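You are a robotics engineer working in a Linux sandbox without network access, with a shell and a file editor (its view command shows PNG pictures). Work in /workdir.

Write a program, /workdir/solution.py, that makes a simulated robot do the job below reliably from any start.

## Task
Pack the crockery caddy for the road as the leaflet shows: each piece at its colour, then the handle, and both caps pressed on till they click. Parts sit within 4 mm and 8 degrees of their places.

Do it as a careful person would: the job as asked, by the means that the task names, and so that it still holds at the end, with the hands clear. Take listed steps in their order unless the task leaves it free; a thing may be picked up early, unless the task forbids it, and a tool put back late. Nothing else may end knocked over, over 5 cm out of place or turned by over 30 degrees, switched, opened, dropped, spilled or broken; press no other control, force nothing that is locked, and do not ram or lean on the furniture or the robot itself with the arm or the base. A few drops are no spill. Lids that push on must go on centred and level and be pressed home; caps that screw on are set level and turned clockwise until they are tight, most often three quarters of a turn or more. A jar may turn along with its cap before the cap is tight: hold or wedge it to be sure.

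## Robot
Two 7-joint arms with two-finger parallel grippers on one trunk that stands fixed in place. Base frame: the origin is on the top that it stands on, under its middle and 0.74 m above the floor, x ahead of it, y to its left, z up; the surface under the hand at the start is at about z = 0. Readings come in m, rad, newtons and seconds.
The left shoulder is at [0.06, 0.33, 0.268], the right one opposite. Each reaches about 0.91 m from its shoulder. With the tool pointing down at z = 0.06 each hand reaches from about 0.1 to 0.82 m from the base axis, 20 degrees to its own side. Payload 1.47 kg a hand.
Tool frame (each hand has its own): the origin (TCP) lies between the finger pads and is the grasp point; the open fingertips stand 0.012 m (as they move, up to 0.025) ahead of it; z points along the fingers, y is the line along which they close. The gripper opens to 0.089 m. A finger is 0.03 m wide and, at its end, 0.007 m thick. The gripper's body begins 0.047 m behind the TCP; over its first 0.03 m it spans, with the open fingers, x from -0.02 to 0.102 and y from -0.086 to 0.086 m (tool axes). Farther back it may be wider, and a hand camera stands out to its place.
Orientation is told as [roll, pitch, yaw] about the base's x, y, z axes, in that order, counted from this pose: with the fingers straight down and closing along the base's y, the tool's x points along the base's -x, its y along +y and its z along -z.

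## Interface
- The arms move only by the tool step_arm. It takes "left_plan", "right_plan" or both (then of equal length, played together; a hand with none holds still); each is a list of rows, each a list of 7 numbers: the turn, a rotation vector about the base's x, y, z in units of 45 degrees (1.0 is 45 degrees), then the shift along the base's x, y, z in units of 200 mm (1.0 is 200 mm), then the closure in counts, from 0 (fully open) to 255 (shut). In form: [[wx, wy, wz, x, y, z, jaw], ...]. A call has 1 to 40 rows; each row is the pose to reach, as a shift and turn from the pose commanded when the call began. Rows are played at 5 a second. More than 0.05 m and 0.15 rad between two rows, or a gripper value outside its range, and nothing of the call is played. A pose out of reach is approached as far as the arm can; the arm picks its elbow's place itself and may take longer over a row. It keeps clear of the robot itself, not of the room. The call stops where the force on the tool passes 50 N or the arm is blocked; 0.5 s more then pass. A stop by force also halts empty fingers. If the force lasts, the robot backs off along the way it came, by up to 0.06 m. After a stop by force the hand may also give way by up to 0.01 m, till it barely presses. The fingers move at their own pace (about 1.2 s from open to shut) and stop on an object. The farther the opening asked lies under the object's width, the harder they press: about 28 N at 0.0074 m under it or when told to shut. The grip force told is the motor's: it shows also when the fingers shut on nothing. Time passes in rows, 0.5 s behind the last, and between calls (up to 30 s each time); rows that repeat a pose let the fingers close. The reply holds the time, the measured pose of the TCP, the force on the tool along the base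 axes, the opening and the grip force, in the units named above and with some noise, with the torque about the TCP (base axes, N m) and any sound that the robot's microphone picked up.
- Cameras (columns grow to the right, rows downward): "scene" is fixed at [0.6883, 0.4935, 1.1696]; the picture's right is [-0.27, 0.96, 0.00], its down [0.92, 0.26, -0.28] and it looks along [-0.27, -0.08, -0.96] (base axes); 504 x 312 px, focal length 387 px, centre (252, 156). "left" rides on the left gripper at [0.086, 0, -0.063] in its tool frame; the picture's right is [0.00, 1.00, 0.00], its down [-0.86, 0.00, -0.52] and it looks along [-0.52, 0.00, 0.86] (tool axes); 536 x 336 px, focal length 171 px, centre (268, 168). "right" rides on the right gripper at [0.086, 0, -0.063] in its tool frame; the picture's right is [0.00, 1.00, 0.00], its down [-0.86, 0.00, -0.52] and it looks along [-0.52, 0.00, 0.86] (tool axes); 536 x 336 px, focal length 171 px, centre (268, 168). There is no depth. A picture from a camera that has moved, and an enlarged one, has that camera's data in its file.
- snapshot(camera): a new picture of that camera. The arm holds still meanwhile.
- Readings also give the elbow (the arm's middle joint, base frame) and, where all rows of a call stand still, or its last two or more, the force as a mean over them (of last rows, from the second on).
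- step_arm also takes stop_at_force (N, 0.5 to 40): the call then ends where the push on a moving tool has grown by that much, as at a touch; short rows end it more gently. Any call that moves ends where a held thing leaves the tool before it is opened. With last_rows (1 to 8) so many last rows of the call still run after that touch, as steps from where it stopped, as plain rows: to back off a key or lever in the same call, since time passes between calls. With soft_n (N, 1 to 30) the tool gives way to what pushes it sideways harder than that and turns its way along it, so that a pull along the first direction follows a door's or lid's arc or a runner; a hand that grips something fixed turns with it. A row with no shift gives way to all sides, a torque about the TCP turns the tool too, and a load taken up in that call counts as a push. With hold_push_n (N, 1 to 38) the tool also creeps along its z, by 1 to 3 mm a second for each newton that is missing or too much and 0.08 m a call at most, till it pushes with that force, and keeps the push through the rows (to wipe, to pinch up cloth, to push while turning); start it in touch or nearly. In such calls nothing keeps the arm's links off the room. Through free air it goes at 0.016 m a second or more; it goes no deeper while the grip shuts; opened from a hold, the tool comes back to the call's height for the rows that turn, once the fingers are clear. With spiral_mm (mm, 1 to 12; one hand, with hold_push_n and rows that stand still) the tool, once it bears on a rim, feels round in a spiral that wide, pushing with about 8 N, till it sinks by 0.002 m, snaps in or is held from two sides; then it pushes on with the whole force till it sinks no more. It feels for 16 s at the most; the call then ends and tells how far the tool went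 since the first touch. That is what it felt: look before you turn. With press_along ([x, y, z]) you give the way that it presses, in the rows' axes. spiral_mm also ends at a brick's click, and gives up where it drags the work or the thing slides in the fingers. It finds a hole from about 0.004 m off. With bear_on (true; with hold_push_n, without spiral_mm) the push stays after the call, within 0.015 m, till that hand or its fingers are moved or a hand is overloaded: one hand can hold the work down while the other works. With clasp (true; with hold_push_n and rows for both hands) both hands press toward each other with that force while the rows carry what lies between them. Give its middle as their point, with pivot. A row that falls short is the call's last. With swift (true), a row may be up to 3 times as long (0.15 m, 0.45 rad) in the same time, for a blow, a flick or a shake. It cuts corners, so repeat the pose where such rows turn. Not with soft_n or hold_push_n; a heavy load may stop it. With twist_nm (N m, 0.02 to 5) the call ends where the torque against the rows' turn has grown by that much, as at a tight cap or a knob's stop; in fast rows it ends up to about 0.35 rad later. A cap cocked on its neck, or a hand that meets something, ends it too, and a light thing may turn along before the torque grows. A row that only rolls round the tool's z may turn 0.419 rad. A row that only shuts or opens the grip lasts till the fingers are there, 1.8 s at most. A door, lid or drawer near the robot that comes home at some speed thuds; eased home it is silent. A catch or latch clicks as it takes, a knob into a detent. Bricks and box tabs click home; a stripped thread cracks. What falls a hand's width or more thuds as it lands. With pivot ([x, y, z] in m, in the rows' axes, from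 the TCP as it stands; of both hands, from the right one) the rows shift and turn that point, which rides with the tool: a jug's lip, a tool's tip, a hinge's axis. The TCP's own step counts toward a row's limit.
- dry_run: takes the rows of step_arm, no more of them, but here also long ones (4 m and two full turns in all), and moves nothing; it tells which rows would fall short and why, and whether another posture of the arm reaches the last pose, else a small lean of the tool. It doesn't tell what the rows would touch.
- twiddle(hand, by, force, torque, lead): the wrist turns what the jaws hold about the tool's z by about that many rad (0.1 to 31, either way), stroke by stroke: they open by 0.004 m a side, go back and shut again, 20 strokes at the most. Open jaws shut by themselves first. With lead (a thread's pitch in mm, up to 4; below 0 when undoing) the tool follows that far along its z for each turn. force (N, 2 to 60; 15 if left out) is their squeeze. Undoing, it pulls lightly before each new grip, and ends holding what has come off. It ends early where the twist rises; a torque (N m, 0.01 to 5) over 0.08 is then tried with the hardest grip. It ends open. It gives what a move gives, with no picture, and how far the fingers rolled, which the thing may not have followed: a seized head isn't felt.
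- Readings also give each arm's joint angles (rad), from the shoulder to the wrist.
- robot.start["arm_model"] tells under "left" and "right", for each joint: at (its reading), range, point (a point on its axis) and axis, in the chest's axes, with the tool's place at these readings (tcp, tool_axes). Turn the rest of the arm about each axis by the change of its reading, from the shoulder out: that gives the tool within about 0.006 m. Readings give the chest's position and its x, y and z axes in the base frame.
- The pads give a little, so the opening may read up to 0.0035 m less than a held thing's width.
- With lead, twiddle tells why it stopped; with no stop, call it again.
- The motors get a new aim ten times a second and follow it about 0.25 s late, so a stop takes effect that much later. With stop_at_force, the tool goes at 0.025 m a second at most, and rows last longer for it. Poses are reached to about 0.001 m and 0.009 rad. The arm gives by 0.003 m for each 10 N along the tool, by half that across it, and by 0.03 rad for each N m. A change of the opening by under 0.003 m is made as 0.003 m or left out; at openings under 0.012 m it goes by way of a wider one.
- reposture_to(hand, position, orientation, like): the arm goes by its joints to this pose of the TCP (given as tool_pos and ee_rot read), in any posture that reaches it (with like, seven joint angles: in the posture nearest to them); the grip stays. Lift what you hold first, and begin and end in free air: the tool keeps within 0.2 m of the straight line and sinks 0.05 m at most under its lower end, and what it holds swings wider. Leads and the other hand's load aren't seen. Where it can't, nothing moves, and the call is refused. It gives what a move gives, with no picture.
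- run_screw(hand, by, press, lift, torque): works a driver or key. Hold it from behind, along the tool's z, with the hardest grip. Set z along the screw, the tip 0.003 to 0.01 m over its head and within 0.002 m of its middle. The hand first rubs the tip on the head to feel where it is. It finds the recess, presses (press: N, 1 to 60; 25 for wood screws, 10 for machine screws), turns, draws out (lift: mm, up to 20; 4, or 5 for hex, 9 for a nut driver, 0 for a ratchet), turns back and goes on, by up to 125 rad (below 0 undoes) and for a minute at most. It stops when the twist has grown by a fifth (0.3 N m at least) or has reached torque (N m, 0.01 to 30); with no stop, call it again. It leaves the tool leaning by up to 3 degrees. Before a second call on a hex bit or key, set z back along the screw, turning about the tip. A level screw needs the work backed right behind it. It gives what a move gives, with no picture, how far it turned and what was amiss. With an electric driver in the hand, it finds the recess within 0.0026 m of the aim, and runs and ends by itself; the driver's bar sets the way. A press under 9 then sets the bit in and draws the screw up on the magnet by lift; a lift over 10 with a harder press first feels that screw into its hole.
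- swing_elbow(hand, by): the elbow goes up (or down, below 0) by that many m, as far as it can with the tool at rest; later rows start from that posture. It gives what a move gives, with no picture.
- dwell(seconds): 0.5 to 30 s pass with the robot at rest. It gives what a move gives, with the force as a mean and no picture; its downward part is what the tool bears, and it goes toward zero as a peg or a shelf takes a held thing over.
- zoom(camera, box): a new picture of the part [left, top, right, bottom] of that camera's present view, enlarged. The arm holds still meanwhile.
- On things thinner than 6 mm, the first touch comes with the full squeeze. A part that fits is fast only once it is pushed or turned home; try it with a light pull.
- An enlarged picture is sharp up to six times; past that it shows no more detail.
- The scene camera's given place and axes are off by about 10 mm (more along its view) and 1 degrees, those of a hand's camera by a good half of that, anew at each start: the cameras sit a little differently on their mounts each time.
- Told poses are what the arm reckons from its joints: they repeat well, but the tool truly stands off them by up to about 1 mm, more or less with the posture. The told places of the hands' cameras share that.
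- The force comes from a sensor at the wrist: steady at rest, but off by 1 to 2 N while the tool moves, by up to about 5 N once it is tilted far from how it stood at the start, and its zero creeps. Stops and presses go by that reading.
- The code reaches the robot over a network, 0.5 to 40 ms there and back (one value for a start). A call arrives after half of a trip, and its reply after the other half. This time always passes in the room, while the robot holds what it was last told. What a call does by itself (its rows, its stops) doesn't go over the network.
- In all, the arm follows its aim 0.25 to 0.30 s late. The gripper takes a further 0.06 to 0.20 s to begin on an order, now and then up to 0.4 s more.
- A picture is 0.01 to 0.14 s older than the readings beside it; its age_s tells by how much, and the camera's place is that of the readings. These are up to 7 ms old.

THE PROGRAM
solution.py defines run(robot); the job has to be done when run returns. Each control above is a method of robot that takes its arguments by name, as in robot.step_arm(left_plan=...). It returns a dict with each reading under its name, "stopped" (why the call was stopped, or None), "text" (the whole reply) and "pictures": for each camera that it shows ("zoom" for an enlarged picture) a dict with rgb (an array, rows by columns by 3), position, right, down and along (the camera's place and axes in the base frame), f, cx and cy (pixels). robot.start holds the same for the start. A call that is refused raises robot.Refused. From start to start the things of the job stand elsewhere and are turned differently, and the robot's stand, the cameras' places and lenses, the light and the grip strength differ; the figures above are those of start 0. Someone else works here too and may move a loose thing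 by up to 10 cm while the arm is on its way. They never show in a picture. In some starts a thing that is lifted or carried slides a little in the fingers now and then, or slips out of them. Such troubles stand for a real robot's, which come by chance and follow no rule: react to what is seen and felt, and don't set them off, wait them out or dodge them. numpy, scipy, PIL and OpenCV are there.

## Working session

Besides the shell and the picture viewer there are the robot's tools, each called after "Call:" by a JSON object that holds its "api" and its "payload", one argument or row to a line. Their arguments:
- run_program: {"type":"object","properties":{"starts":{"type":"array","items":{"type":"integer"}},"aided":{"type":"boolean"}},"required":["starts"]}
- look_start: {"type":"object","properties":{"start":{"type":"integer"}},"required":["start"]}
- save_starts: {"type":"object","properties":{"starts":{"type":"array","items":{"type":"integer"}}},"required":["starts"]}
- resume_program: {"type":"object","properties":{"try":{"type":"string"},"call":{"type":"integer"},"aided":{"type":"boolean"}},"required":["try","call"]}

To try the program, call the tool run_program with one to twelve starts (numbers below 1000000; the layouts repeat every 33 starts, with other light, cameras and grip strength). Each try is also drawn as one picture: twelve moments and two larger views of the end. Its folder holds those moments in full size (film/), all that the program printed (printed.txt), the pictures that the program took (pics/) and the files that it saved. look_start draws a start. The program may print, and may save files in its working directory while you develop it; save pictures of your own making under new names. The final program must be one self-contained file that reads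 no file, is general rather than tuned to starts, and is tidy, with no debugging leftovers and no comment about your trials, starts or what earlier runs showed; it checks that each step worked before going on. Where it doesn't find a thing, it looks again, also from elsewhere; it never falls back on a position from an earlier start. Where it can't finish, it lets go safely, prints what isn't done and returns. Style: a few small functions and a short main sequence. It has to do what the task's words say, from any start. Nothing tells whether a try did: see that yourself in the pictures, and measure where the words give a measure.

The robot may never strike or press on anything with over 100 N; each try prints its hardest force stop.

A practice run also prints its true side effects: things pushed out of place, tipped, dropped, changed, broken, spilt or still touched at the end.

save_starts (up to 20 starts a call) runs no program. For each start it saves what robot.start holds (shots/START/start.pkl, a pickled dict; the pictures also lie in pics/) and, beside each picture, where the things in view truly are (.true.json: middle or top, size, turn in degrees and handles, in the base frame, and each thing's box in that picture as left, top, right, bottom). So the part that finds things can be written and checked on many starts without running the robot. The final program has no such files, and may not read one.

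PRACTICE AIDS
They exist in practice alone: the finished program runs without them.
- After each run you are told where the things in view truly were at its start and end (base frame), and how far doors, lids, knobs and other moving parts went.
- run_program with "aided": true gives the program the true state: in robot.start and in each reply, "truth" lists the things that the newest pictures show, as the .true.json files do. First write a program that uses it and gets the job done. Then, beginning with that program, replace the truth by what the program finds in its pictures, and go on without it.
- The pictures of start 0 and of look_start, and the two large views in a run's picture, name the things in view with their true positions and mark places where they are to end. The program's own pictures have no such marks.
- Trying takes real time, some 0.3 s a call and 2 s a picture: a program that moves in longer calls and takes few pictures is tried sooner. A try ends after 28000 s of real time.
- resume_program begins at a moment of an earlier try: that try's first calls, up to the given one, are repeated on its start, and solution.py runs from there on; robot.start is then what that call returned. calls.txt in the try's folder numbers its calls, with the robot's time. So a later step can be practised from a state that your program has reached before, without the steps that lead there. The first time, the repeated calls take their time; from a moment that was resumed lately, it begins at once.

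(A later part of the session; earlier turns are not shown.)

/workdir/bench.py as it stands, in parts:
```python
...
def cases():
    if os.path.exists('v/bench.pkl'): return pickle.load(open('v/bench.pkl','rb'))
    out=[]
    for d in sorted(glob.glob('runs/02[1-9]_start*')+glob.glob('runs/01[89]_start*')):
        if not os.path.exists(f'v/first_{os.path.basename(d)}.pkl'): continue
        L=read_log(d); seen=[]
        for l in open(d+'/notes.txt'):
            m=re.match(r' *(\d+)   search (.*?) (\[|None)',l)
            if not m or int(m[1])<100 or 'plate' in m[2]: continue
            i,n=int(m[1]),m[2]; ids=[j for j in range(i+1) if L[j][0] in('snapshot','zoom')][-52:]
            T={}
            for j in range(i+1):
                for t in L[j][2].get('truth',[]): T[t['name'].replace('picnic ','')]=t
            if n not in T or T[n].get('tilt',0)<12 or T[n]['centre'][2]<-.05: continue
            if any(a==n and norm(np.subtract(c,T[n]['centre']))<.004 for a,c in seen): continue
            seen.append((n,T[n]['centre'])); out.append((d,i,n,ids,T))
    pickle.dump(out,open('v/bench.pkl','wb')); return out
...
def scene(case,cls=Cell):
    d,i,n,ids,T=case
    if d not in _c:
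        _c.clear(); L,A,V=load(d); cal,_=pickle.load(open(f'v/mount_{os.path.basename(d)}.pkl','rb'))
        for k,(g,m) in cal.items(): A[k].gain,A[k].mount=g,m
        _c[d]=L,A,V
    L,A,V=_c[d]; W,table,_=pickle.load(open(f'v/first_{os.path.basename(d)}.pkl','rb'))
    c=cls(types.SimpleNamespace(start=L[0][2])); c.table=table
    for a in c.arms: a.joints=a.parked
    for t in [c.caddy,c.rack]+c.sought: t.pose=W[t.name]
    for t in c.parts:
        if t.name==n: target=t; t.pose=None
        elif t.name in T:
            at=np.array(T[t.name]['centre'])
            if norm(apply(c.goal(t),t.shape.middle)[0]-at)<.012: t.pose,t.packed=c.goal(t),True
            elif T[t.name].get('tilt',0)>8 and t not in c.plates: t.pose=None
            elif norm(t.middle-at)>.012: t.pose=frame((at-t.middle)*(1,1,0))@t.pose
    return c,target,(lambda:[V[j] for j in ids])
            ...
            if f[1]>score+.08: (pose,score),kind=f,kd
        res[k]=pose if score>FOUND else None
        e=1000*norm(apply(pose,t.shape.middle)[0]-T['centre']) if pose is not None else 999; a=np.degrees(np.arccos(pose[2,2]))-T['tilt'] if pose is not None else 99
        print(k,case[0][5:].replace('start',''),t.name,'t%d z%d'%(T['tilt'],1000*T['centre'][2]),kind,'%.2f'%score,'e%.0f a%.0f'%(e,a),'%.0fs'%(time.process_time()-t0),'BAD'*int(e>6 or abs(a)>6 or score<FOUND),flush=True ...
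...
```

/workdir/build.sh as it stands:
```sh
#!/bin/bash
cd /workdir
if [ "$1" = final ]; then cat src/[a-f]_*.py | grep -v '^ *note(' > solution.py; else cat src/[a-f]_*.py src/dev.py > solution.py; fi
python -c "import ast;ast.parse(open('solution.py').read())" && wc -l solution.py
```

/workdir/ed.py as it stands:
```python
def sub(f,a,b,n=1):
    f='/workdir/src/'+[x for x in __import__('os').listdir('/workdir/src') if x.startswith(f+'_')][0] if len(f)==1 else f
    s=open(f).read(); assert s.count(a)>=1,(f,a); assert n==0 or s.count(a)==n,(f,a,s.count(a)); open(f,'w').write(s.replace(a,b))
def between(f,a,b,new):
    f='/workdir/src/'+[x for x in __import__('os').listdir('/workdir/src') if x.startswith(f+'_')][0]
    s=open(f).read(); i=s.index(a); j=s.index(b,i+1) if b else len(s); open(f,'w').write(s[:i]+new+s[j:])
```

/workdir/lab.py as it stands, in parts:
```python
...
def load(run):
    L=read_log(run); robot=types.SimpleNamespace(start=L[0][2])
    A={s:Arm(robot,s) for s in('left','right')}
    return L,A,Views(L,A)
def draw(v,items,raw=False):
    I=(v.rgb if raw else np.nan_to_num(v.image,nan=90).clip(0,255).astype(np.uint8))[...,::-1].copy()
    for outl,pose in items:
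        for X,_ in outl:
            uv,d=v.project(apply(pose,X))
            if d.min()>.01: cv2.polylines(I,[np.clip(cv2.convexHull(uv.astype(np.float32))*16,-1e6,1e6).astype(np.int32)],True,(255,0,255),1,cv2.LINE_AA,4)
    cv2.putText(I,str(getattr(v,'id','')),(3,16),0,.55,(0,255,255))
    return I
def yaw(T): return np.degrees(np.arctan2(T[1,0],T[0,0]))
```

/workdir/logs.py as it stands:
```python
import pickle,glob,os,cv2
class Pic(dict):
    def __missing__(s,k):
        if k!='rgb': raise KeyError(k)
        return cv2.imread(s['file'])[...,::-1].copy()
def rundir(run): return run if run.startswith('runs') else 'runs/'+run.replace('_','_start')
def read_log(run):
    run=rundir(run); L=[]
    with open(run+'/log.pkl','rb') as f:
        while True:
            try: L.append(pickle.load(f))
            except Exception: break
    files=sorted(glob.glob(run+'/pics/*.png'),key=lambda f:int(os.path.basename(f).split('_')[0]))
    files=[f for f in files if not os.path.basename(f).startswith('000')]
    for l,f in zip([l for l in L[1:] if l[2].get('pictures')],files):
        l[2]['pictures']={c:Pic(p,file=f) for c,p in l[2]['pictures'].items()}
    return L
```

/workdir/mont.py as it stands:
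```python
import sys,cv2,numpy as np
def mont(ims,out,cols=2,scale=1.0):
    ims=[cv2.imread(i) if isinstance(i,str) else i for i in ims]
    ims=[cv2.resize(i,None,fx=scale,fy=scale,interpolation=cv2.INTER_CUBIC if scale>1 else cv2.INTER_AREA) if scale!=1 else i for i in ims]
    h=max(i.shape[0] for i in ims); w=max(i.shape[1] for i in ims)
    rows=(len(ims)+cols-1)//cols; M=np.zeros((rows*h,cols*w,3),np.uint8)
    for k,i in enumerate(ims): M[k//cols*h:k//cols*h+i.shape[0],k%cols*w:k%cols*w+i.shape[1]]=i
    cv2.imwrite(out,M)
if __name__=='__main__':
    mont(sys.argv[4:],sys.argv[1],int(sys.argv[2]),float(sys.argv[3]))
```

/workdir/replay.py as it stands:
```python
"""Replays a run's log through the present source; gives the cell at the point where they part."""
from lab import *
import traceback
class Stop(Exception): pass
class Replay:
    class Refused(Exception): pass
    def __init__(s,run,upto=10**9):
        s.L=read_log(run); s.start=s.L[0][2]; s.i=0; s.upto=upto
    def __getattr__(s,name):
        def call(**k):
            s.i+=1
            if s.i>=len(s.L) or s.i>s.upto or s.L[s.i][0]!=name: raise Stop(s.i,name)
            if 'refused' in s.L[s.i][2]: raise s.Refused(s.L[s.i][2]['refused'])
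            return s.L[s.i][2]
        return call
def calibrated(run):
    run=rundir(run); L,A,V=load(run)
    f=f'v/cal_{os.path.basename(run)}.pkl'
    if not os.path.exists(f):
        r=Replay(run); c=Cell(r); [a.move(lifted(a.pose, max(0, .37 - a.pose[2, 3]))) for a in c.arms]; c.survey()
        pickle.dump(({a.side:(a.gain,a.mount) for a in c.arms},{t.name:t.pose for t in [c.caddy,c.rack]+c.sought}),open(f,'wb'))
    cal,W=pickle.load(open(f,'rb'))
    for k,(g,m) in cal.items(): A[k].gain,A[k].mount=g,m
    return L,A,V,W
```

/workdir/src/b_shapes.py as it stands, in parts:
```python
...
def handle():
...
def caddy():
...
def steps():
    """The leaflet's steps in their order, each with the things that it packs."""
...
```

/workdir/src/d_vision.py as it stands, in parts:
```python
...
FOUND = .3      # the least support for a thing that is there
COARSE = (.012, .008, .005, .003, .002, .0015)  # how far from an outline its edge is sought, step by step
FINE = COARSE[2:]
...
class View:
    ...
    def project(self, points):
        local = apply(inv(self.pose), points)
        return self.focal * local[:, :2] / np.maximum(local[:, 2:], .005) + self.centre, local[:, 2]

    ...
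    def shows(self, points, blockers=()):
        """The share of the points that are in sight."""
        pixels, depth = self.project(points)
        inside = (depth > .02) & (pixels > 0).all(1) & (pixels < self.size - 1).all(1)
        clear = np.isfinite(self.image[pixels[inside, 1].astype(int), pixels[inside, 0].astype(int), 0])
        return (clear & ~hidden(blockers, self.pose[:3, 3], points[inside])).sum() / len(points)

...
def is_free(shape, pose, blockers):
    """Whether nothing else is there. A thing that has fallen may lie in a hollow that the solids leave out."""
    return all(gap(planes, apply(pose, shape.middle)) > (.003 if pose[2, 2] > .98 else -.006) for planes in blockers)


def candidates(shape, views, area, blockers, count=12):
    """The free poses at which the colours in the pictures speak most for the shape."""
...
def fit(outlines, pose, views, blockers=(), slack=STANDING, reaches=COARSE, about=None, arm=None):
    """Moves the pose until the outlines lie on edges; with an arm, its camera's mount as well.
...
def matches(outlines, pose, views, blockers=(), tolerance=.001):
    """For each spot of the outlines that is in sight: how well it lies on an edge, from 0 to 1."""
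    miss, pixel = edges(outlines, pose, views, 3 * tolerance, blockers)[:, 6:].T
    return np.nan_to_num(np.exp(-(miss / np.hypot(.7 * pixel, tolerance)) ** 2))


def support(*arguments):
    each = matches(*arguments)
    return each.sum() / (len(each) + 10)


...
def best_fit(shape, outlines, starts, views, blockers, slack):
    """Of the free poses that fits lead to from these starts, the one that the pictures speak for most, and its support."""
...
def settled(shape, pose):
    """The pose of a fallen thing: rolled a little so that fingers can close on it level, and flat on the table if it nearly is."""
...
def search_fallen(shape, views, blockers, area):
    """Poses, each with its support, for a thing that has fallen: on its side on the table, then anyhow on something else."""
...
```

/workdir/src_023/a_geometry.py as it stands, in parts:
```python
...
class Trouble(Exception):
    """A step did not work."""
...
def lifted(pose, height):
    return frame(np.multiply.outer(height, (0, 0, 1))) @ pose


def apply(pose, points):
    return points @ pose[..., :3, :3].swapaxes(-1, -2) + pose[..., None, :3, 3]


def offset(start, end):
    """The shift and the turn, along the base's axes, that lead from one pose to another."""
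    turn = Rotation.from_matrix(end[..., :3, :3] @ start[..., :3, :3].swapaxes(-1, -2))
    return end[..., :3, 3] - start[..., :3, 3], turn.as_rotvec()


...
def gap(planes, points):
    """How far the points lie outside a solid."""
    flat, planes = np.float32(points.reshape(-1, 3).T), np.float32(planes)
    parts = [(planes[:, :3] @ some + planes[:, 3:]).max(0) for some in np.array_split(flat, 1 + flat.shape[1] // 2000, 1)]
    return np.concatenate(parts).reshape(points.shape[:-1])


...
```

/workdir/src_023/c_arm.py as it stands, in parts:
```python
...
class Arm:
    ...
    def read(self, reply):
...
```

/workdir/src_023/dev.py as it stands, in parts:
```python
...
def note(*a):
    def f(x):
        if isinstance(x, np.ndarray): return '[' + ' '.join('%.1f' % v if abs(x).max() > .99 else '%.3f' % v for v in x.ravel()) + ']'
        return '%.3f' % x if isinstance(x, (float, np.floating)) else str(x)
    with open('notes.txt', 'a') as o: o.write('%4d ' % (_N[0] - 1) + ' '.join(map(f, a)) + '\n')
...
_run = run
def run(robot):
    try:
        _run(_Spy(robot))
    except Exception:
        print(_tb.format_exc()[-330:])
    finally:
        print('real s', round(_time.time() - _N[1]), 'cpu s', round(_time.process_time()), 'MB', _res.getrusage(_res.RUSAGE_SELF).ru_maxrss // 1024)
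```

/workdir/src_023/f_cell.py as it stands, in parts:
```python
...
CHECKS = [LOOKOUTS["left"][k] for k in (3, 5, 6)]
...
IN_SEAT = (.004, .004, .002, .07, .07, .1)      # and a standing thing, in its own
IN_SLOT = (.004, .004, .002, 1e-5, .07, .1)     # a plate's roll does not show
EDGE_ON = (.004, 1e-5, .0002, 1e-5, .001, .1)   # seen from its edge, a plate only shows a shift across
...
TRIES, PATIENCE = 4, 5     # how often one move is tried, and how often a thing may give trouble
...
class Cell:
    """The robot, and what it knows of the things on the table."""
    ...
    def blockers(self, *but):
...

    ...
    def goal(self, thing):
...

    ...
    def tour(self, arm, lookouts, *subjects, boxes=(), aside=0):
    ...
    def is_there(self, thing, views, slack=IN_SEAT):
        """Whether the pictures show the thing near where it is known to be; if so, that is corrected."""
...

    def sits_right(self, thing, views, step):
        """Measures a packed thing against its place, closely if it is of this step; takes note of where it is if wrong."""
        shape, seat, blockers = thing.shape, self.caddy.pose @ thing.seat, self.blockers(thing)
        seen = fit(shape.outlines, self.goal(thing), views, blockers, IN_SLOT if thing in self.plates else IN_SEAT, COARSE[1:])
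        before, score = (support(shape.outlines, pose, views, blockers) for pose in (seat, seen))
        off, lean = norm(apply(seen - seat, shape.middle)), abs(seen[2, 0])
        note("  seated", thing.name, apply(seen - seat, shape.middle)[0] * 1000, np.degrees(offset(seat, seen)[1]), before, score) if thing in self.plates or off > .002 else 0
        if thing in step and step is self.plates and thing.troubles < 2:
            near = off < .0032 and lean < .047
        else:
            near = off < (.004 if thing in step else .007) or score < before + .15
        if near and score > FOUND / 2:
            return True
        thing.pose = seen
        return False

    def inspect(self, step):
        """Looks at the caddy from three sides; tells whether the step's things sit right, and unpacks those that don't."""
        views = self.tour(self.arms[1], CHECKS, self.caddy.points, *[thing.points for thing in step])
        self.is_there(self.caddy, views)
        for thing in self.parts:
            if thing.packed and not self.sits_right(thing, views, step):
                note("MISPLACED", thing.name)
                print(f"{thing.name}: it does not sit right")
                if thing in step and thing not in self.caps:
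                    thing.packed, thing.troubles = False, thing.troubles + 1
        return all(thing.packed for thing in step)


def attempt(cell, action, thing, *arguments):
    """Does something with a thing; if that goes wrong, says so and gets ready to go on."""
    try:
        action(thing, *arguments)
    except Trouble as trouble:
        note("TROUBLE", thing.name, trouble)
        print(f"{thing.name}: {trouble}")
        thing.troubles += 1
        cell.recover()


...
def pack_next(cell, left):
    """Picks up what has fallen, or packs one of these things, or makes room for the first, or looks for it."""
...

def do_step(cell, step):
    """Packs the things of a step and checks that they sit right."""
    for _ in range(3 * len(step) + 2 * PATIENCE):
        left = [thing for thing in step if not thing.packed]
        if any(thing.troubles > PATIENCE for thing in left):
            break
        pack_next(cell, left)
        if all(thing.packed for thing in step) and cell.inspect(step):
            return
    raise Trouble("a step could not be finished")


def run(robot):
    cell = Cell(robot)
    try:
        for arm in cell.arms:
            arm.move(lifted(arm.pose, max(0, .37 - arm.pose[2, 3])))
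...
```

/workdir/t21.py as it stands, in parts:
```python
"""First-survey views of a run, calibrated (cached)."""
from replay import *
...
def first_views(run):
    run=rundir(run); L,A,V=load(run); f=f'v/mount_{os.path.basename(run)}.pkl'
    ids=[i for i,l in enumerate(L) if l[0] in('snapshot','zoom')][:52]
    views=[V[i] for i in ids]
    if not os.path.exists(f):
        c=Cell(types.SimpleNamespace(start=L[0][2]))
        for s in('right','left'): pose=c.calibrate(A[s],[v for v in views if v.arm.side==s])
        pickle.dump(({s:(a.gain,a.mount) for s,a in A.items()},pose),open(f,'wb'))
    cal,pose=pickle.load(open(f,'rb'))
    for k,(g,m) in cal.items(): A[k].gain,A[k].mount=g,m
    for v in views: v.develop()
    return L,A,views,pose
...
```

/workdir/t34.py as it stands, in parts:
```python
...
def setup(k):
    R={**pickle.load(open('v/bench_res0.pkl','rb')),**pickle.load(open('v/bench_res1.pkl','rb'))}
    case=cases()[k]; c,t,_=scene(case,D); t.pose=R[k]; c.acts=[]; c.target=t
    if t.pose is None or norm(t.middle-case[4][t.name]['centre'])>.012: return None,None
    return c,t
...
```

```bash
cd /workdir; export OMP_NUM_THREADS=1; cat > t39.py <<'E'
from bench import *
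k=int(sys.argv[1]); case=cases()[k]; c,t,views=scene(case); views=views(); T=case[4][t.name]; B=c.blockers(); wide=[v for v in views if v.wide]
rests = np.vstack([lifted(t.shape.falls, height) for height in (0, .015, .03, .05, .09)]); core=t.shape.marks[0][0].mean(0, keepdims=True)
print(T['centre'],[apply(pose, core)[0] for pose in candidates(replace(t.shape, rests=rests), wide, c.table, B, 5)])
F=list(search_fallen(t.shape,views,B,c.table))
for p,s in F: print(s,p[:3,2],p[:3,3],len(matches(t.shape.outlines,p,wide,B)))
print('goal',support(t.shape.outlines,c.goal(t),wide,B))
p=F[-1][0]; ims=[]
for v in wide:
    ctr=apply(p,t.shape.middle); uv,d=v.project(ctr)
    if v.shows(ctr)>.5:
        r=int(.12*v.focal/d[0]); I=draw(v,[(t.shape.outlines,p)])
        ims.append(cv2.resize(cv2.getRectSubPix(I,(2*r,2*r),tuple(uv[0].tolist())),(260,260),interpolation=cv2.INTER_CUBIC))
mont(ims[:10],'v/a.png',5,1)
E
python t39.py 114
```

```text
[0.225, 0.419, 0.127] [array([0.2942, 0.4233, 0.0283]), array([ 0.2942, -0.1827,  0.0283]), array([ 0.2648, -0.1797,  0.0283]), array([ 0.2678, -0.2363,  0.0283]), array([0.29  , 0.4286, 0.0283])]
0.2595381371541924 [-0.9961 -0.0709  0.0517] [0.3638 0.4285 0.0257] 191
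0.473165817751235 [0.1073 0.081  0.9909] [0.285  0.4194 0.0034] 246
goal 0.038243626289185144
```

View /workdir/v/a.png

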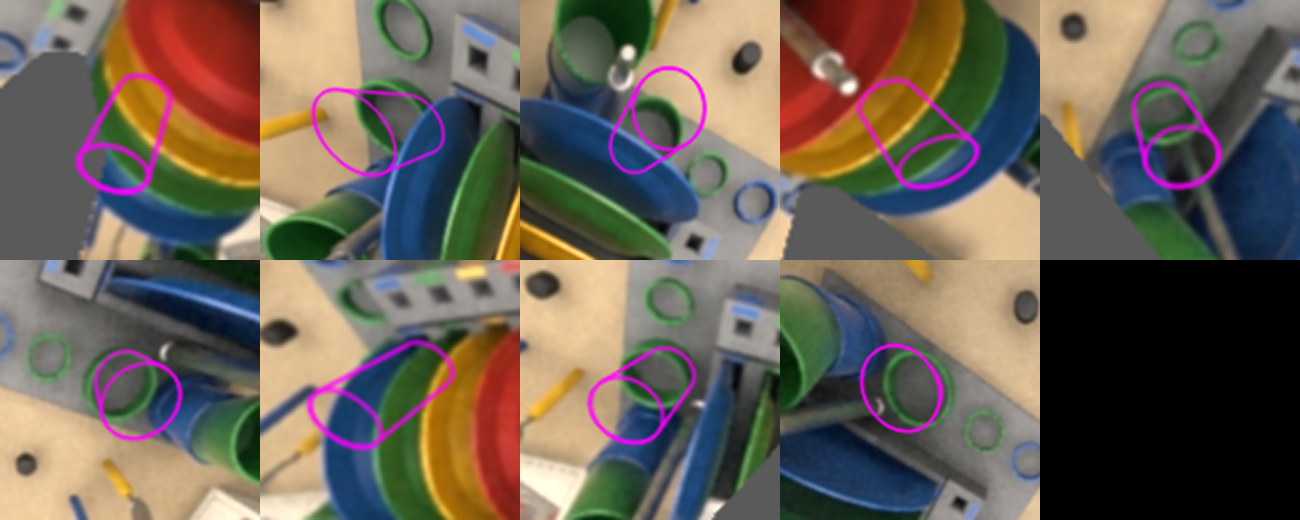

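```bash
cd /workdir; export OMP_NUM_THREADS=1; python - <<'E'
import ed
ed.between('d','def is_free(','def candidates(','''def is_free(shape, pose, blockers):
    """Whether neither the table nor anything else is there. A thing that has fallen may lie in a hollow that the solids leave out."""
    return (apply(pose, shape.points)[:, 2].min() > -.01
            and all(gap(planes, apply(pose, shape.middle)) > (.003 if pose[2, 2] > .98 else -.006) for planes in blockers))


''')
ed.sub('d','''            pose, score = best_fit(shape, shape.outlines, twins, wide, blockers, slack)
        if pose is not None:
            yield settled(shape, fit(shape.outlines, pose, views, blockers, slack, FINE)), score
''','''            pose, _ = best_fit(shape, shape.outlines, twins, wide, blockers, slack)
        if pose is not None:
            pose = settled(shape, fit(shape.outlines, pose, views, blockers, slack, FINE))
            yield pose, support(shape.outlines, pose, wide, blockers)
''')
E
sed -i 's/c.table, B, 5)/c.table, B, 9)/' t39.py; python t39.py 114
```

```text
[0.225, 0.419, 0.127] [array([0.2942, 0.4233, 0.0283]), array([ 0.2942, -0.1827,  0.0283]), array([ 0.2648, -0.1797,  0.0283]), array([ 0.2678, -0.2363,  0.0283]), array([0.29  , 0.4286, 0.0283]), array([0.2198, 0.4117, 0.1183]), array([0.3097, 0.3302, 0.1183]), array([0.3026, 0.428 , 0.0433]), array([ 0.2972, -0.2393,  0.0283])]
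0.23446197235038088 [-0.9961 -0.0709  0.0517] [0.3638 0.4285 0.0257] 191
0.3411617288841799 [ 0.1778  0.607  -0.7746] [0.281  0.3805 0.0849] 187
goal 0.038243626289185144
```

```bash
cd /workdir; export OMP_NUM_THREADS=1; python - <<'E'
import ed
ed.sub('d','wide, area, blockers, 3)]','wide, area, blockers, 6)]')
ed.between('d','def search(','def settled(','''def best_turn(shape, pose, views, blockers):
    """The pose, turned about its axis so that all of the shape's outlines fit, not only the first."""
    pose = max(pose @ shape.doubts, key=lambda pose: support(shape.outlines[1:], pose, views, blockers, .0015))
    twins = pose @ shape.doubts[::len(shape.doubts) // 2]
    return max((fit(shape.outlines, twin, views, blockers, shape.slack, FINE) for twin in twins),
               key=lambda pose: support(shape.outlines[1:], pose, views, blockers))


def search(shape, views, blockers, area):
    """The pose within the area at which the pictures show the shape best, and how well they do."""
    wide = [view for view in views if view.wide]
    plain = shape.outlines if shape.doubts is None else shape.outlines[:1]
    pose, score = best_fit(shape, plain, candidates(shape, wide, area, blockers), wide, blockers, shape.slack)
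    if pose is None or shape.doubts is None:
        return pose, score
    pose = best_turn(shape, pose, views, blockers)
    return pose, support(shape.outlines, pose, wide, blockers)


''')
E
cat > t40.py <<'E'
"""Spoon yaw as measured in the inspections of a run."""
from t21 import *
import lab; lab.note=lambda *a:None
import re
for run in sys.argv[1:]:
    d=rundir(run); L,A,V=load(d); cal,_=pickle.load(open(f'v/mount_{os.path.basename(d)}.pkl','rb'))
    for k,(g,m) in cal.items(): A[k].gain,A[k].mount=g,m
    W,table,_=pickle.load(open(f'v/first_{os.path.basename(d)}.pkl','rb'))
    at=sorted({int(l[:4]) for l in open(d+'/notes.txt') if 'seated' in l})
    for i in at:
        T={}
        for j in range(i+1):
            for t in L[j][2].get('truth',[]): T[t['name'].replace('picnic ','')]=t
        c=Cell(types.SimpleNamespace(start=L[0][2]))
        for t in [c.caddy,c.rack]+c.sought: t.pose=W[t.name]
        ids=[j for j in range(i+1) if L[j][0] in('snapshot','zoom')]; k=[j for j in ids if L[j][0]=='snapshot'][-3]; views=[V[j] for j in ids if j>=k]
        for t in c.parts:
            if t.name in T and norm(apply(c.goal(t),t.shape.middle)[0]-T[t.name]['centre'])<.012: t.pose,t.packed=c.goal(t),True
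            if t in c.plates: t.pose,t.packed=c.goal(t),True
        c.is_there(c.caddy,views); out=[]
        for t in c.steps[3]:
            if not t.packed: continue
            B=c.blockers(t); sh=t.shape; seen=fit(sh.outlines,c.goal(t),views,B,IN_SEAT,COARSE[1:]); b=best_turn(sh,seen,views,B)
            out.append('%s T%.0f f%.0f(%.2f) b%.0f(%.2f)'%(t.name[0],T[t.name]['yaw']-yaw(c.goal(t)),yaw(inv(c.goal(t))@seen),support(sh.outlines[1:],seen,views,B),yaw(inv(c.goal(t))@b),support(sh.outlines[1:],b,views,B)))
        if out: print(run,i,' | '.join(out),flush=True)
E
ls v/first_* | tr '\n' ' ' | cut -c1-900; python t40.py $(ls runs | grep -E '^020' | sed 's/start//')
```

```text
v/first_013_start11.pkl v/first_013_start14.pkl v/first_013_start15.pkl v/first_013_start16.pkl v/first_013_start17.pkl v/first_013_start3.pkl v/first_013_start4.pkl v/first_013_start9.pkl v/first_017_start1.pkl v/first_017_start15.pkl v/first_017_start16.pkl v/first_017_start18.pkl v/first_017_start19.pkl v/first_017_start2.pkl v/first_017_start3.pkl v/first_017_start6.pkl v/first_018_start10.pkl v/first_018_start15.pkl v/first_018_start16.pkl v/first_018_start19.pkl v/first_018_start5.pkl v/first_018_start6.pkl v/first_018_start7.pkl v/first_018_start8.pkl v/first_019_start33.pkl v/first_019_start37.pkl v/first_019_start42.pkl v/first_019_start44.pkl v/first_019_start45.pkl v/first_019_start46.pkl v/first_019_start47.pkl v/first_019_start50.pkl v/first_020_start16.pkl v/first_020_start45.pkl v/first_020_start46.pkl v/first_020_start50.pkl v/first_021_start67.pkl v/first_021_start68.pkl
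020_16 790 r T-0 f-1(0.82) b-1(0.82) | y T-0 f-8(0.63) b-8(0.64) | g T-0 f-0(0.88) b-0(0.88) | b T-0 f1(0.84) b1(0.84)
020_16 839 r T-0 f-0(0.77) b-0(0.77) | y T-0 f-1(0.71) b-1(0.71) | g T-0 f0(0.76) b-0(0.75) | b T-0 f2(0.73) b2(0.73)
020_16 894 r T-0 f-1(0.66) b-1(0.66) | y T-0 f-1(0.65) b-1(0.65) | g T-0 f1(0.70) b1(0.71) | b T-0 f3(0.73) b3(0.72)
020_16 1052 r T-0 f-1(0.69) b-2(0.69) | y T-0 f-3(0.53) b177(0.51) | g T-0 f1(0.64) b1(0.64) | b T-0 f1(0.67) b1(0.66)
020_45 866 r T0 f-1(0.78) b-1(0.78) | y T0 f-7(0.72) b-7(0.71) | g T0 f0(0.87) b0(0.86) | b T0 f1(0.82) b1(0.82)
020_45 915 r T-0 f-0(0.72) b-0(0.73) | y T-0 f0(0.72) b0(0.72) | g T-0 f-0(0.72) b-0(0.72) | b T-0 f1(0.77) b1(0.77)
020_45 958 r T0 f-1(0.68) b-1(0.69) | y T0 f-2(0.64) b-6(0.61) | g T0 f0(0.70) b1(0.69) | b T0 f2(0.75) b2(0.74)
020_45 1094 r T0 f-1(0.71) b-2(0.71) | y T0 f-7(0.50) b-8(0.52) | g T0 f1(0.67) b1(0.65) | b T0 f2(0.69) b3(0.69)
020_46 698 r T0 f-1(0.77) b-1(0.77) | y T0 f-7(0.73) b-7(0.73) | g T0 f1(0.76) b1(0.76) | b T0 f0(0.81) b0(0.81)
020_46 748 r T-0 f-0(0.75) b-0(0.76) | y T-0 f0(0.71) b0(0.70) | g T-0 f-0(0.76) b-1(0.75) | b T-0 f1(0.70) b1(0.69)
020_46 794 r T-0 f-1(0.65) b-1(0.64) | y T-0 f-6(0.53) b-8(0.54) | g T-0 f1(0.71) b1(0.71) | b T-0 f1(0.67) b1(0.67)
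020_46 919 r T-0 f-1(0.65) b-1(0.65) | y T-0 f-7(0.44) b-8(0.50) | g T-0 f1(0.61) b1(0.60) | b T-0 f2(0.65) b2(0.65)
020_50 781 r T1 f-0(0.82) b-0(0.82) | y T0 f-2(0.71) b-1(0.79) | g T0 f1(0.85) b1(0.85) | b T1 f1(0.82) b1(0.82)
020_50 831 r T1 f0(0.72) b0(0.72) | y T0 f-0(0.76) b-0(0.76) | g T0 f0(0.75) b1(0.75) | b T1 f2(0.76) b2(0.75)
020_50 886 r T1 f-0(0.73) b-1(0.72) | y T0 f-5(0.52) b-9(0.58) | g T0 f2(0.72) b3(0.69) | b T1 f2(0.73) b2(0.73)
020_50 1008 r T1 f-1(0.71) b-1(0.71) | y T0 f-9(0.46) b-11(0.49) | g T0 f2(0.55) b2(0.57) | b T1 f2(0.63) b2(0.64)
```

```bash
cd /workdir; export OMP_NUM_THREADS=1; python - <<'E'
s=open('t40.py').read()
s=s.replace("""            out.append('%s T%.0f f%.0f(%.2f) b%.0f(%.2f)'%(t.name[0],T[t.name]['yaw']-yaw(c.goal(t)),yaw(inv(c.goal(t))@seen),support(sh.outlines[1:],seen,views,B),yaw(inv(c.goal(t))@b),support(sh.outlines[1:],b,views,B)))""",
"""            st=fit(sh.outlines,c.goal(t),views,B,(.004,.004,.002,1e-5,1e-5,1e-5),COARSE[1:]); gain=support(sh.outlines[1:],b,views,B)-support(sh.outlines[1:],st,views,B); tr=T[t.name]['yaw']-yaw(c.goal(t))
            if abs(tr)>3 or abs(yaw(inv(c.goal(t))@b))>5 or gain>.1: out.append('%s T%.0f t%.0f b%.0f gain %.2f'%(t.name[0],tr,T[t.name].get('tilt',0),yaw(inv(c.goal(t))@b),gain))""")
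s=s.replace("if 'seated' in l}","if 'seated' in l or '023' in d and 'there red plate' in l and int(l[:4])>700}").replace("[-3];","[-3 if '023' not in d else -4];")
s=s.replace("if not t.packed: continue","if not t.packed: continue\n            if '023' in d and abs(T[t.name]['yaw']-yaw(c.goal(t)))<3: continue")
open('t40.py','w').write(s)
E
(python t40.py $(ls runs | grep -E '^023' | sed 's/start//') > v/a.txt 2>&1 &); python t40.py $(ls runs | grep -E '^020|^019_start4' | sed 's/start//'); head -30 v/a.txt
```

```text
019_42 1190 y T0 t0 b-8 gain -0.12
019_44 684 y T0 t0 b180 gain -0.17
019_47 718 y T1 t0 b-12 gain -0.16
019_47 927 y T1 t0 b-11 gain -0.08
020_16 790 y T-0 t0 b-8 gain -0.13
020_16 1052 y T-0 t0 b177 gain -0.13
020_45 866 y T0 t0 b-7 gain -0.08
020_45 958 y T0 t0 b-6 gain -0.04
020_45 1094 y T0 t0 b-8 gain -0.08
020_46 698 y T0 t0 b-7 gain -0.07
020_46 794 y T-0 t0 b-8 gain -0.12
020_46 919 y T-0 t0 b-8 gain -0.06
020_50 886 y T0 t0 b-9 gain -0.06
020_50 1008 y T0 t0 b-11 gain -0.15
023_132 1501 r T34 t3 b34 gain 0.41
023_132 1660 r T34 t3 b30 gain 0.18
023_132 1743 r T34 t3 b33 gain 0.44
023_132 1960 r T34 t3 b28 gain 0.21
023_143 841 r T-13 t0 b-14 gain 0.28
023_143 979 r T-13 t0 b-11 gain 0.27
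023_143 1082 r T-13 t0 b-14 gain 0.25
023_143 1186 r T-13 t0 b-12 gain 0.24
023_143 1292 r T-13 t0 b-14 gain 0.15
023_143 1374 r T-13 t0 b-12 gain 0.30
023_143 1456 r T-13 t0 b-13 gain 0.21
023_143 1578 r T-13 t0 b-12 gain 0.26
023_143 1697 r T-13 t0 b-14 gain 0.23
023_143 1781 r T-13 t0 b-11 gain 0.30
023_143 1874 r T-13 t0 b-12 gain 0.21
023_143 1956 r T-13 t0 b-11 gain 0.27
023_151 1402 r T11 t0 b10 gain 0.16
023_151 1506 r T11 t0 b12 gain 0.26
023_151 1618 r T11 t0 b9 gain 0.17
023_151 1732 r T11 t0 b12 gain 0.21
023_151 1845 r T11 t0 b10 gain 0.18
023_151 2053 r T11 t0 b12 gain 0.27
023_151 2134 r T11 t0 b11 gain 0.16
023_151 2218 r T11 t0 b12 gain 0.28
```

```bash
cd /workdir; export OMP_NUM_THREADS=1; python - <<'E'
import ed
ed.sub('f','''IN_SLOT = (.004''','''UNTURNED = IN_SEAT[:5] + (1e-5,)
IN_SLOT = (.004''')
ed.between('f','    def sits_right(','def attempt(','''    def sits_right(self, thing, views, step):
        """Measures a packed thing against its place, closely if it is of this step; takes note of where it is if wrong."""
        shape, seat, blockers = thing.shape, self.caddy.pose @ thing.seat, self.blockers(thing)
        seen = fit(shape.outlines, self.goal(thing), views, blockers, IN_SLOT if thing in self.plates else UNTURNED, COARSE[1:])
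        before, score = (support(shape.outlines, pose, views, blockers) for pose in (seat, seen))
        off, lean = norm(apply(seen - seat, shape.middle)), abs(seen[2, 0])
        note("  seated", thing.name, apply(seen - seat, shape.middle)[0] * 1000, np.degrees(offset(seat, seen)[1]), before, score) if thing in self.plates or off > .002 else 0
        if thing in step and step is self.plates and thing.troubles < 2:
            near = off < .0032 and lean < .047
        else:
            near = off < (.004 if thing in step else .007) or score < before + .15
        if shape.doubts is not None:
            turned = best_turn(shape, seen, views, blockers)
            straight, score_turned = (support(shape.outlines[1:], pose, views, blockers) for pose in (seen, turned))
            note("  twist", thing.name, np.degrees(offset(seen, turned)[1][2]), straight, score_turned) if score_turned > straight + .03 else 0
            if score_turned > straight + .08 and abs(turned[:3, 0] @ seat[:3, 1]) > .12:
                seen, near = turned, False
        if near and score > FOUND / 2:
            return True
        thing.pose = seen
        return False

    def inspect(self, step):
        """Looks at the caddy from three sides after a step; unpacks what does not sit right and can still be taken."""
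        views = self.tour(self.arms[1], CHECKS, self.caddy.points, *[thing.points for thing in step])
        self.is_there(self.caddy, views)
        for thing in self.parts:
            if thing.packed and not self.sits_right(thing, views, step):
                note("MISPLACED", thing.name)
                print(f"{thing.name}: it does not sit right")
                if thing not in self.caps and (thing in step or not self.handle.packed):
                    thing.packed, thing.troubles = False, thing.troubles + 1


''')
ed.between('f','def do_step(','def run(','''def do_step(cell, step):
    """Packs the things of a step, and checks that they and those before them sit right."""
    due = cell.parts[:cell.parts.index(step[-1]) + 1]
    for _ in range(3 * len(step) + 2 * PATIENCE):
        left = [thing for thing in due if not thing.packed]
        if any(thing.troubles > PATIENCE for thing in left):
            break
        pack_next(cell, left)
        if all(thing.packed for thing in due):
            cell.inspect(step)
        if all(thing.packed for thing in due):
            return
    raise Trouble("a step could not be finished")


''')
s=open('t40.py').read()
s=s.replace("seen=fit(sh.outlines,c.goal(t),views,B,IN_SEAT,COARSE[1:])","seen=fit(sh.outlines,c.goal(t),views,B,UNTURNED,COARSE[1:])").replace("st=fit(sh.outlines,c.goal(t),views,B,(.004,.004,.002,1e-5,1e-5,1e-5),COARSE[1:])","st=seen")
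open('t40.py','w').write(s)
E
(python t40.py 023_132 023_143 023_151 > v/a.txt 2>&1 &); python t40.py $(ls runs | grep -E '^020|^019_start4' | sed 's/start//'); awk '{print $NF}' v/a.txt | tr '\n' ' '; grep -c MISPLACED runs/01[789]*/notes.txt runs/020*/notes.txt | grep -v ':0'; grep -h MISPLACED runs/01[789]*/notes.txt runs/020*/notes.txt
```

```text
019_47 927 y T1 t0 b-6 gain -0.07
020_45 1094 y T0 t0 b-8 gain -0.08
020_46 698 y T0 t0 b-7 gain -0.10
020_46 919 y T-0 t0 b-9 gain -0.08
0.25 0.14 0.42 0.11 0.21 0.04 0.15 0.05 0.12 0.10 0.17 0.01 0.13 0.02 0.16 0.04 0.17 0.14 0.13 0.21 0.12 0.19 0.16 0.17 runs/017_start15/notes.txt:1
runs/017_start16/notes.txt:4
runs/017_start19/notes.txt:3
runs/017_start2/notes.txt:1
runs/018_start10/notes.txt:2
runs/018_start8/notes.txt:3
runs/019_start42/notes.txt:1
runs/019_start47/notes.txt:1
runs/020_start16/notes.txt:1
runs/020_start50/notes.txt:1
 230 MISPLACED yellow plate
 228 MISPLACED yellow plate
 228 MISPLACED green plate
 309 MISPLACED green plate
 362 MISPLACED green plate
 330 MISPLACED red plate
 330 MISPLACED green plate
 330 MISPLACED blue plate
 227 MISPLACED red plate
 227 MISPLACED yellow plate
 227 MISPLACED blue plate
 222 MISPLACED yellow plate
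 222 MISPLACED blue plate
 395 MISPLACED green plate
 230 MISPLACED yellow plate
 228 MISPLACED green plate
 231 MISPLACED blue plate
 231 MISPLACED blue plate
```

```bash
cd /workdir; export OMP_NUM_THREADS=1; python - <<'E'
s=open('t40.py').read()
s=s.replace("views,B,UNTURNED,COARSE[1:])","views,B,IN_SEAT[:3]+(1e-5,)*3,COARSE[1:])")
open('t40.py','w').write(s)
E
(python t40.py 023_132 023_143 023_151 > v/a.txt 2>&1 &); python t40.py $(ls runs | grep -E '^020|^019_start4' | sed 's/start//'); awk '{print $6,$NF}' v/a.txt | tr '\n' ' '
```

```text
019_47 927 y T1 t0 b-6 gain -0.06
020_45 1094 y T0 t0 b-9 gain -0.10
020_46 698 y T0 t0 b-7 gain -0.10
020_46 919 y T-0 t0 b-10 gain -0.13
b29 0.27 b26 0.17 b31 0.32 b27 0.20 b-15 0.25 b-11 0.25 b-14 0.25 b-12 0.23 b-14 0.16 b-11 0.29 b-14 0.24 b-12 0.26 b-14 0.24 b-12 0.26 b-14 0.21 b-11 0.26 b11 0.15 b13 0.28 b11 0.17 b12 0.21 b11 0.15 b13 0.26 b12 0.14 b13 0.29 
```

```bash
cd /workdir; export OMP_NUM_THREADS=1; python - <<'E'
import ed
ed.sub('f','''UNTURNED = IN_SEAT[:5] + (1e-5,)
''','')
ed.sub('f','else UNTURNED, COARSE','else IN_SEAT, COARSE')
ed.between('f','        if shape.doubts is not None:\n            turned','        if near and score','''        turned = None if shape.doubts is None else twisted(shape, seat, views, blockers)
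        if turned is not None:
            seen, near = turned, False
''')
ed.sub('d','def search(shape','''def twisted(shape, seat, views, blockers):
    """The pose of a thing that the pictures clearly show turned in its seat, or None."""
    straight = fit(shape.outlines, seat, views, blockers, (.004, .004, .002, 1e-5, 1e-5, 1e-5), COARSE[1:])
    turned = best_turn(shape, straight, views, blockers)
    before, after = (support(shape.outlines[1:], pose, views, blockers) for pose in (straight, turned))
    return turned if after > before + .08 and abs(turned[:3, 0] @ seat[:3, 1]) > .12 else None


def search(shape''')
ed.sub('bench.py',"        res[k]=pose if score>FOUND else None\n","        res[k]=pose if score>FOUND else None; pickle.dump(res[k],open(f'v/pose{k}.pkl','wb'))\n")
ed.sub('t34.py',"    R={**pickle.load(open('v/bench_res0.pkl','rb')),**pickle.load(open('v/bench_res1.pkl','rb'))}\n","    R={k:pickle.load(open(f'v/pose{k}.pkl','rb'))}\n")
E
./build.sh; (python bench.py 0 1 97 115 114 > v/b_a.txt &); python bench.py 0 1 98 116 126; sleep 15; cat v/b_a.txt; (python t34.py 97 115 114 > v/b_a.txt &);  python t34.py 98 116 126; sleep 30; cat v/b_a.txt
```

```text
1672 solution.py
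128 cases
98 023_134 green spoon t85 z59 free 0.74 e2 a-0 57s 
116 023_143 green spoon t90 z6 lie 0.58 e2 a-0 50s 
126 023_151 green spoon t86 z11 lie 0.65 e2 a-1 51s 
128 cases
97 023_132 yellow spoon t87 z60 free 0.59 e1 a-1 63s 
114 023_143 green cup t17 z127 free 0.60 e1 a0 52s 
115 023_143 blue spoon t90 z6 lie 0.58 e1 a-0 55s 
98 green spoon >lie[l z35 b4 l-5 r-0 c20] >up[l z60 b-1 l-21 r0 c6] 3s
116 green spoon >up[l z60 b-1 l-21 r0 c6] 2s
126 green spoon >lie[l z60 b-1 l16 r-0 c5] >up[l z60 b-4 l32 r-0 c7] 1s
97 yellow spoon FAIL 26s
```

```bash
cd /workdir; export OMP_NUM_THREADS=1; cat v/b_a.txt; (python t18.py 0 1 2 3 4 5 6 7 8 9 > v/a.txt 2>&1 &); python t18.py 10 11 12 13 14 15 16 17 18 19 2>&1 | cut -c1-250; sleep 10; cut -c1-250 v/a.txt
```

```text
97 yellow spoon FAIL 26s
115 blue spoon FAIL 14s
114 green cup >up[l z75 b12 l-32 r-4 c3] 2s
10 cpu 1.1 rc 7:85; blue cup HIGH; yc 6:76; gc 2:85; rec 3:63; yec 1:60; gec 8:69; bec 4:69; rs 6:62; ys 5:57; gs 3:60; bs 2:72; sp 4:76; handle HIGH; rc 5:109; lc 4:118 
11 cpu 1.0 rc 7:83; bc 3:78; yc 8:61; gc 3:142; rec 2:49; yec 3:53; gec 7:51; bec 4:64; rs 4:76; ys 4:69; gs 2:75; bs 4:68; sp 3:70; h 3:203; rc 5:92; lc 2:196 
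12 cpu 1.0 rc 7:89; bc 10:105; yc 5:61; gc 2:57; rec 4:54; yec 3:62; gec 4:78; bec 3:63; rs 3:60; ys 4:60; gs 5:53; bs 4:52; sp 6:60; h 3:203; rc 5:98; lc 2:201 
13 cpu 1.0 rc 8:84; bc 2:66; yc 5:94; gc 4:50; rec 2:62; yec 2:48; gec 4:76; bec 5:64; rs 4:61; ys 3:64; gs 3:59; bs 3:54; sp 5:66; h 2:207; rc 5:104; lc 2:159 
14 cpu 1.0 rc 6:73; bc 1:66; yc 5:69; gc 3:51; rec 2:49; yec 2:52; gec 5:68; bec 4:57; rs 2:63; ys 5:60; gs 4:72; bs 4:53; sp 5:75; h 2:203; rc 4:122; lc 4:144 
15 cpu 0.9 rc 6:68; bc 3:120; yc 8:61; gc 3:99; rec 3:39; yec 2:66; gec 6:62; bec 4:59; rs 4:72; ys 3:81; gs 4:78; bs 2:79; sp 3:80; h 9:180; rc 5:111; lc 4:134 
16 cpu 0.9 rc 9:72; bc 4:57; yc 7:66; gc 2:61; rec 1:49; yec 4:73; gec 5:64; bec 5:75; rs 7:58; ys 5:55; gs 3:55; bs 3:60; sp 6:68; h 2:190; rc 4:123; lc 2:195 
17 cpu 0.9 rc 9:94; blue cup HIGH; yc 8:79; gc 2:113; rec 3:65; yec 3:65; gec 4:98; bec 5:71; rs 3:90; ys 5:51; gs 3:65; bs 4:58; sp 3:98; h 7:185; rc 8:108; lc 3:164 
18 cpu 0.9 rc 8:65; bc 4:48; yc 11:84; gc 2:89; rec 1:50; yec 3:41; gec 5:72; bec 4:47; rs 5:62; ys 3:63; gs 4:56; bs 3:78; sp 5:82; h 2:189; rc 4:102; lc 2:199 
19 cpu 0.9 rc 7:64; bc 4:105; yc 5:52; gc 3:61; rec 2:45; yec 4:43; gec 6:53; bec 4:54; rs 4:63; ys 4:50; gs 3:60; bs 3:83; sp 3:75; h 2:193; rc 4:106; lc 3:155 
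0 cpu 1.1 rs 5:153; rc 8:90; bc 3:49; yc 5:68; gc 5:66; rec 4:82; yec 3:81; gec 6:76; bec 6:59; rs 5:63; ys 3:54; gs 3:60; bs 4:57; sp 3:72; h 3:212; rc 4:104; lc 2:153 
1 cpu 1.0 rc 8:80; bc 7:91; yc 6:54; gc 3:95; rec 2:51; yec 3:72; gec 6:64; bec 3:62; rs 5:57; ys 4:67; gs 3:61; bs 2:74; sp 4:65; h 2:196; rc 6:113; lc 3:159 
2 cpu 1.0 rc 7:55; bc 3:70; yc 7:73; gc 3:76; rec 3:66; yec 2:70; gec 5:64; bec 5:43; rs 5:59; ys 4:64; gs 3:85; bs 4:57; sp 3:77; handle HIGH; rc 8:101; lc 3:135 
3 cpu 1.0 rc 8:72; bc 3:106; yc 6:60; gc 4:82; rec 4:60; yec 2:55; gec 6:60; bec 4:48; rs 2:58; ys 4:48; gs 3:60; bs 3:64; sp 3:44; h 3:203; rc 5:112; lc 3:154 
4 cpu 1.0 green spoon HIGH; rc 7:77; bc 2:67; yc 6:60; gc 2:90; rec 4:73; yec 4:47; gec 5:60; bec 2:54; rs 5:53; ys 4:58; green spoon HIGH; bs 4:51; sp 4:62; h 3:198; rc 5:95; lc 2:153 
5 cpu 0.8 rc 8:81; bc 6:44; yc 5:98; rs 2:46; gc 3:112; rec 2:46; yec 3:44; gec 4:75; bec 3:62; rs 5:60; ys 4:66; gs 2:73; bs 3:57; sp 3:81; handle HIGH; rc 4:98; lc 2:199 
6 cpu 0.9 rc 10:82; bc 6:98; yc 4:79; gc 3:52; rec 2:53; yec 5:66; gec 6:64; bec 4:62; rs 5:60; ys 4:63; gs 3:78; bs 3:54; sp 4:64; h 3:212; rc 5:112; lc 2:153 
7 cpu 0.9 rc 8:73; bc 4:96; yc 5:56; gc 1:85; rec 3:56; yec 4:48; gec 5:64; bec 5:54; rs 5:48; ys 5:61; gs 4:57; bs 4:50; sp 6:61; h 7:190; rc 4:112; lc 2:153 
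Traceback (most recent call last):
  File "/workdir/t18.py", line 46, in <module>
    for s in map(int,sys.argv[1:]): trial(world(s),s)
                                          ~~~~~^^^
  File "/workdir/worlds.py", line 4, in world
    W=pickle.load(open(f'v/world{s}.pkl','rb')); T=truth(s)
                  ~~~~^^^^^^^^^^^^^^^^^^^^^^^^
FileNotFoundError: [Errno 2] No such file or directory: 'v/world8.pkl'
```

```bash
cd /workdir; export OMP_NUM_THREADS=1; ./build.sh; rm -rf src_024; cp -r src src_024; nohup python bench.py 0 1 > v/bench_all.txt 2>&1 &
```

```text
1672 solution.py
```

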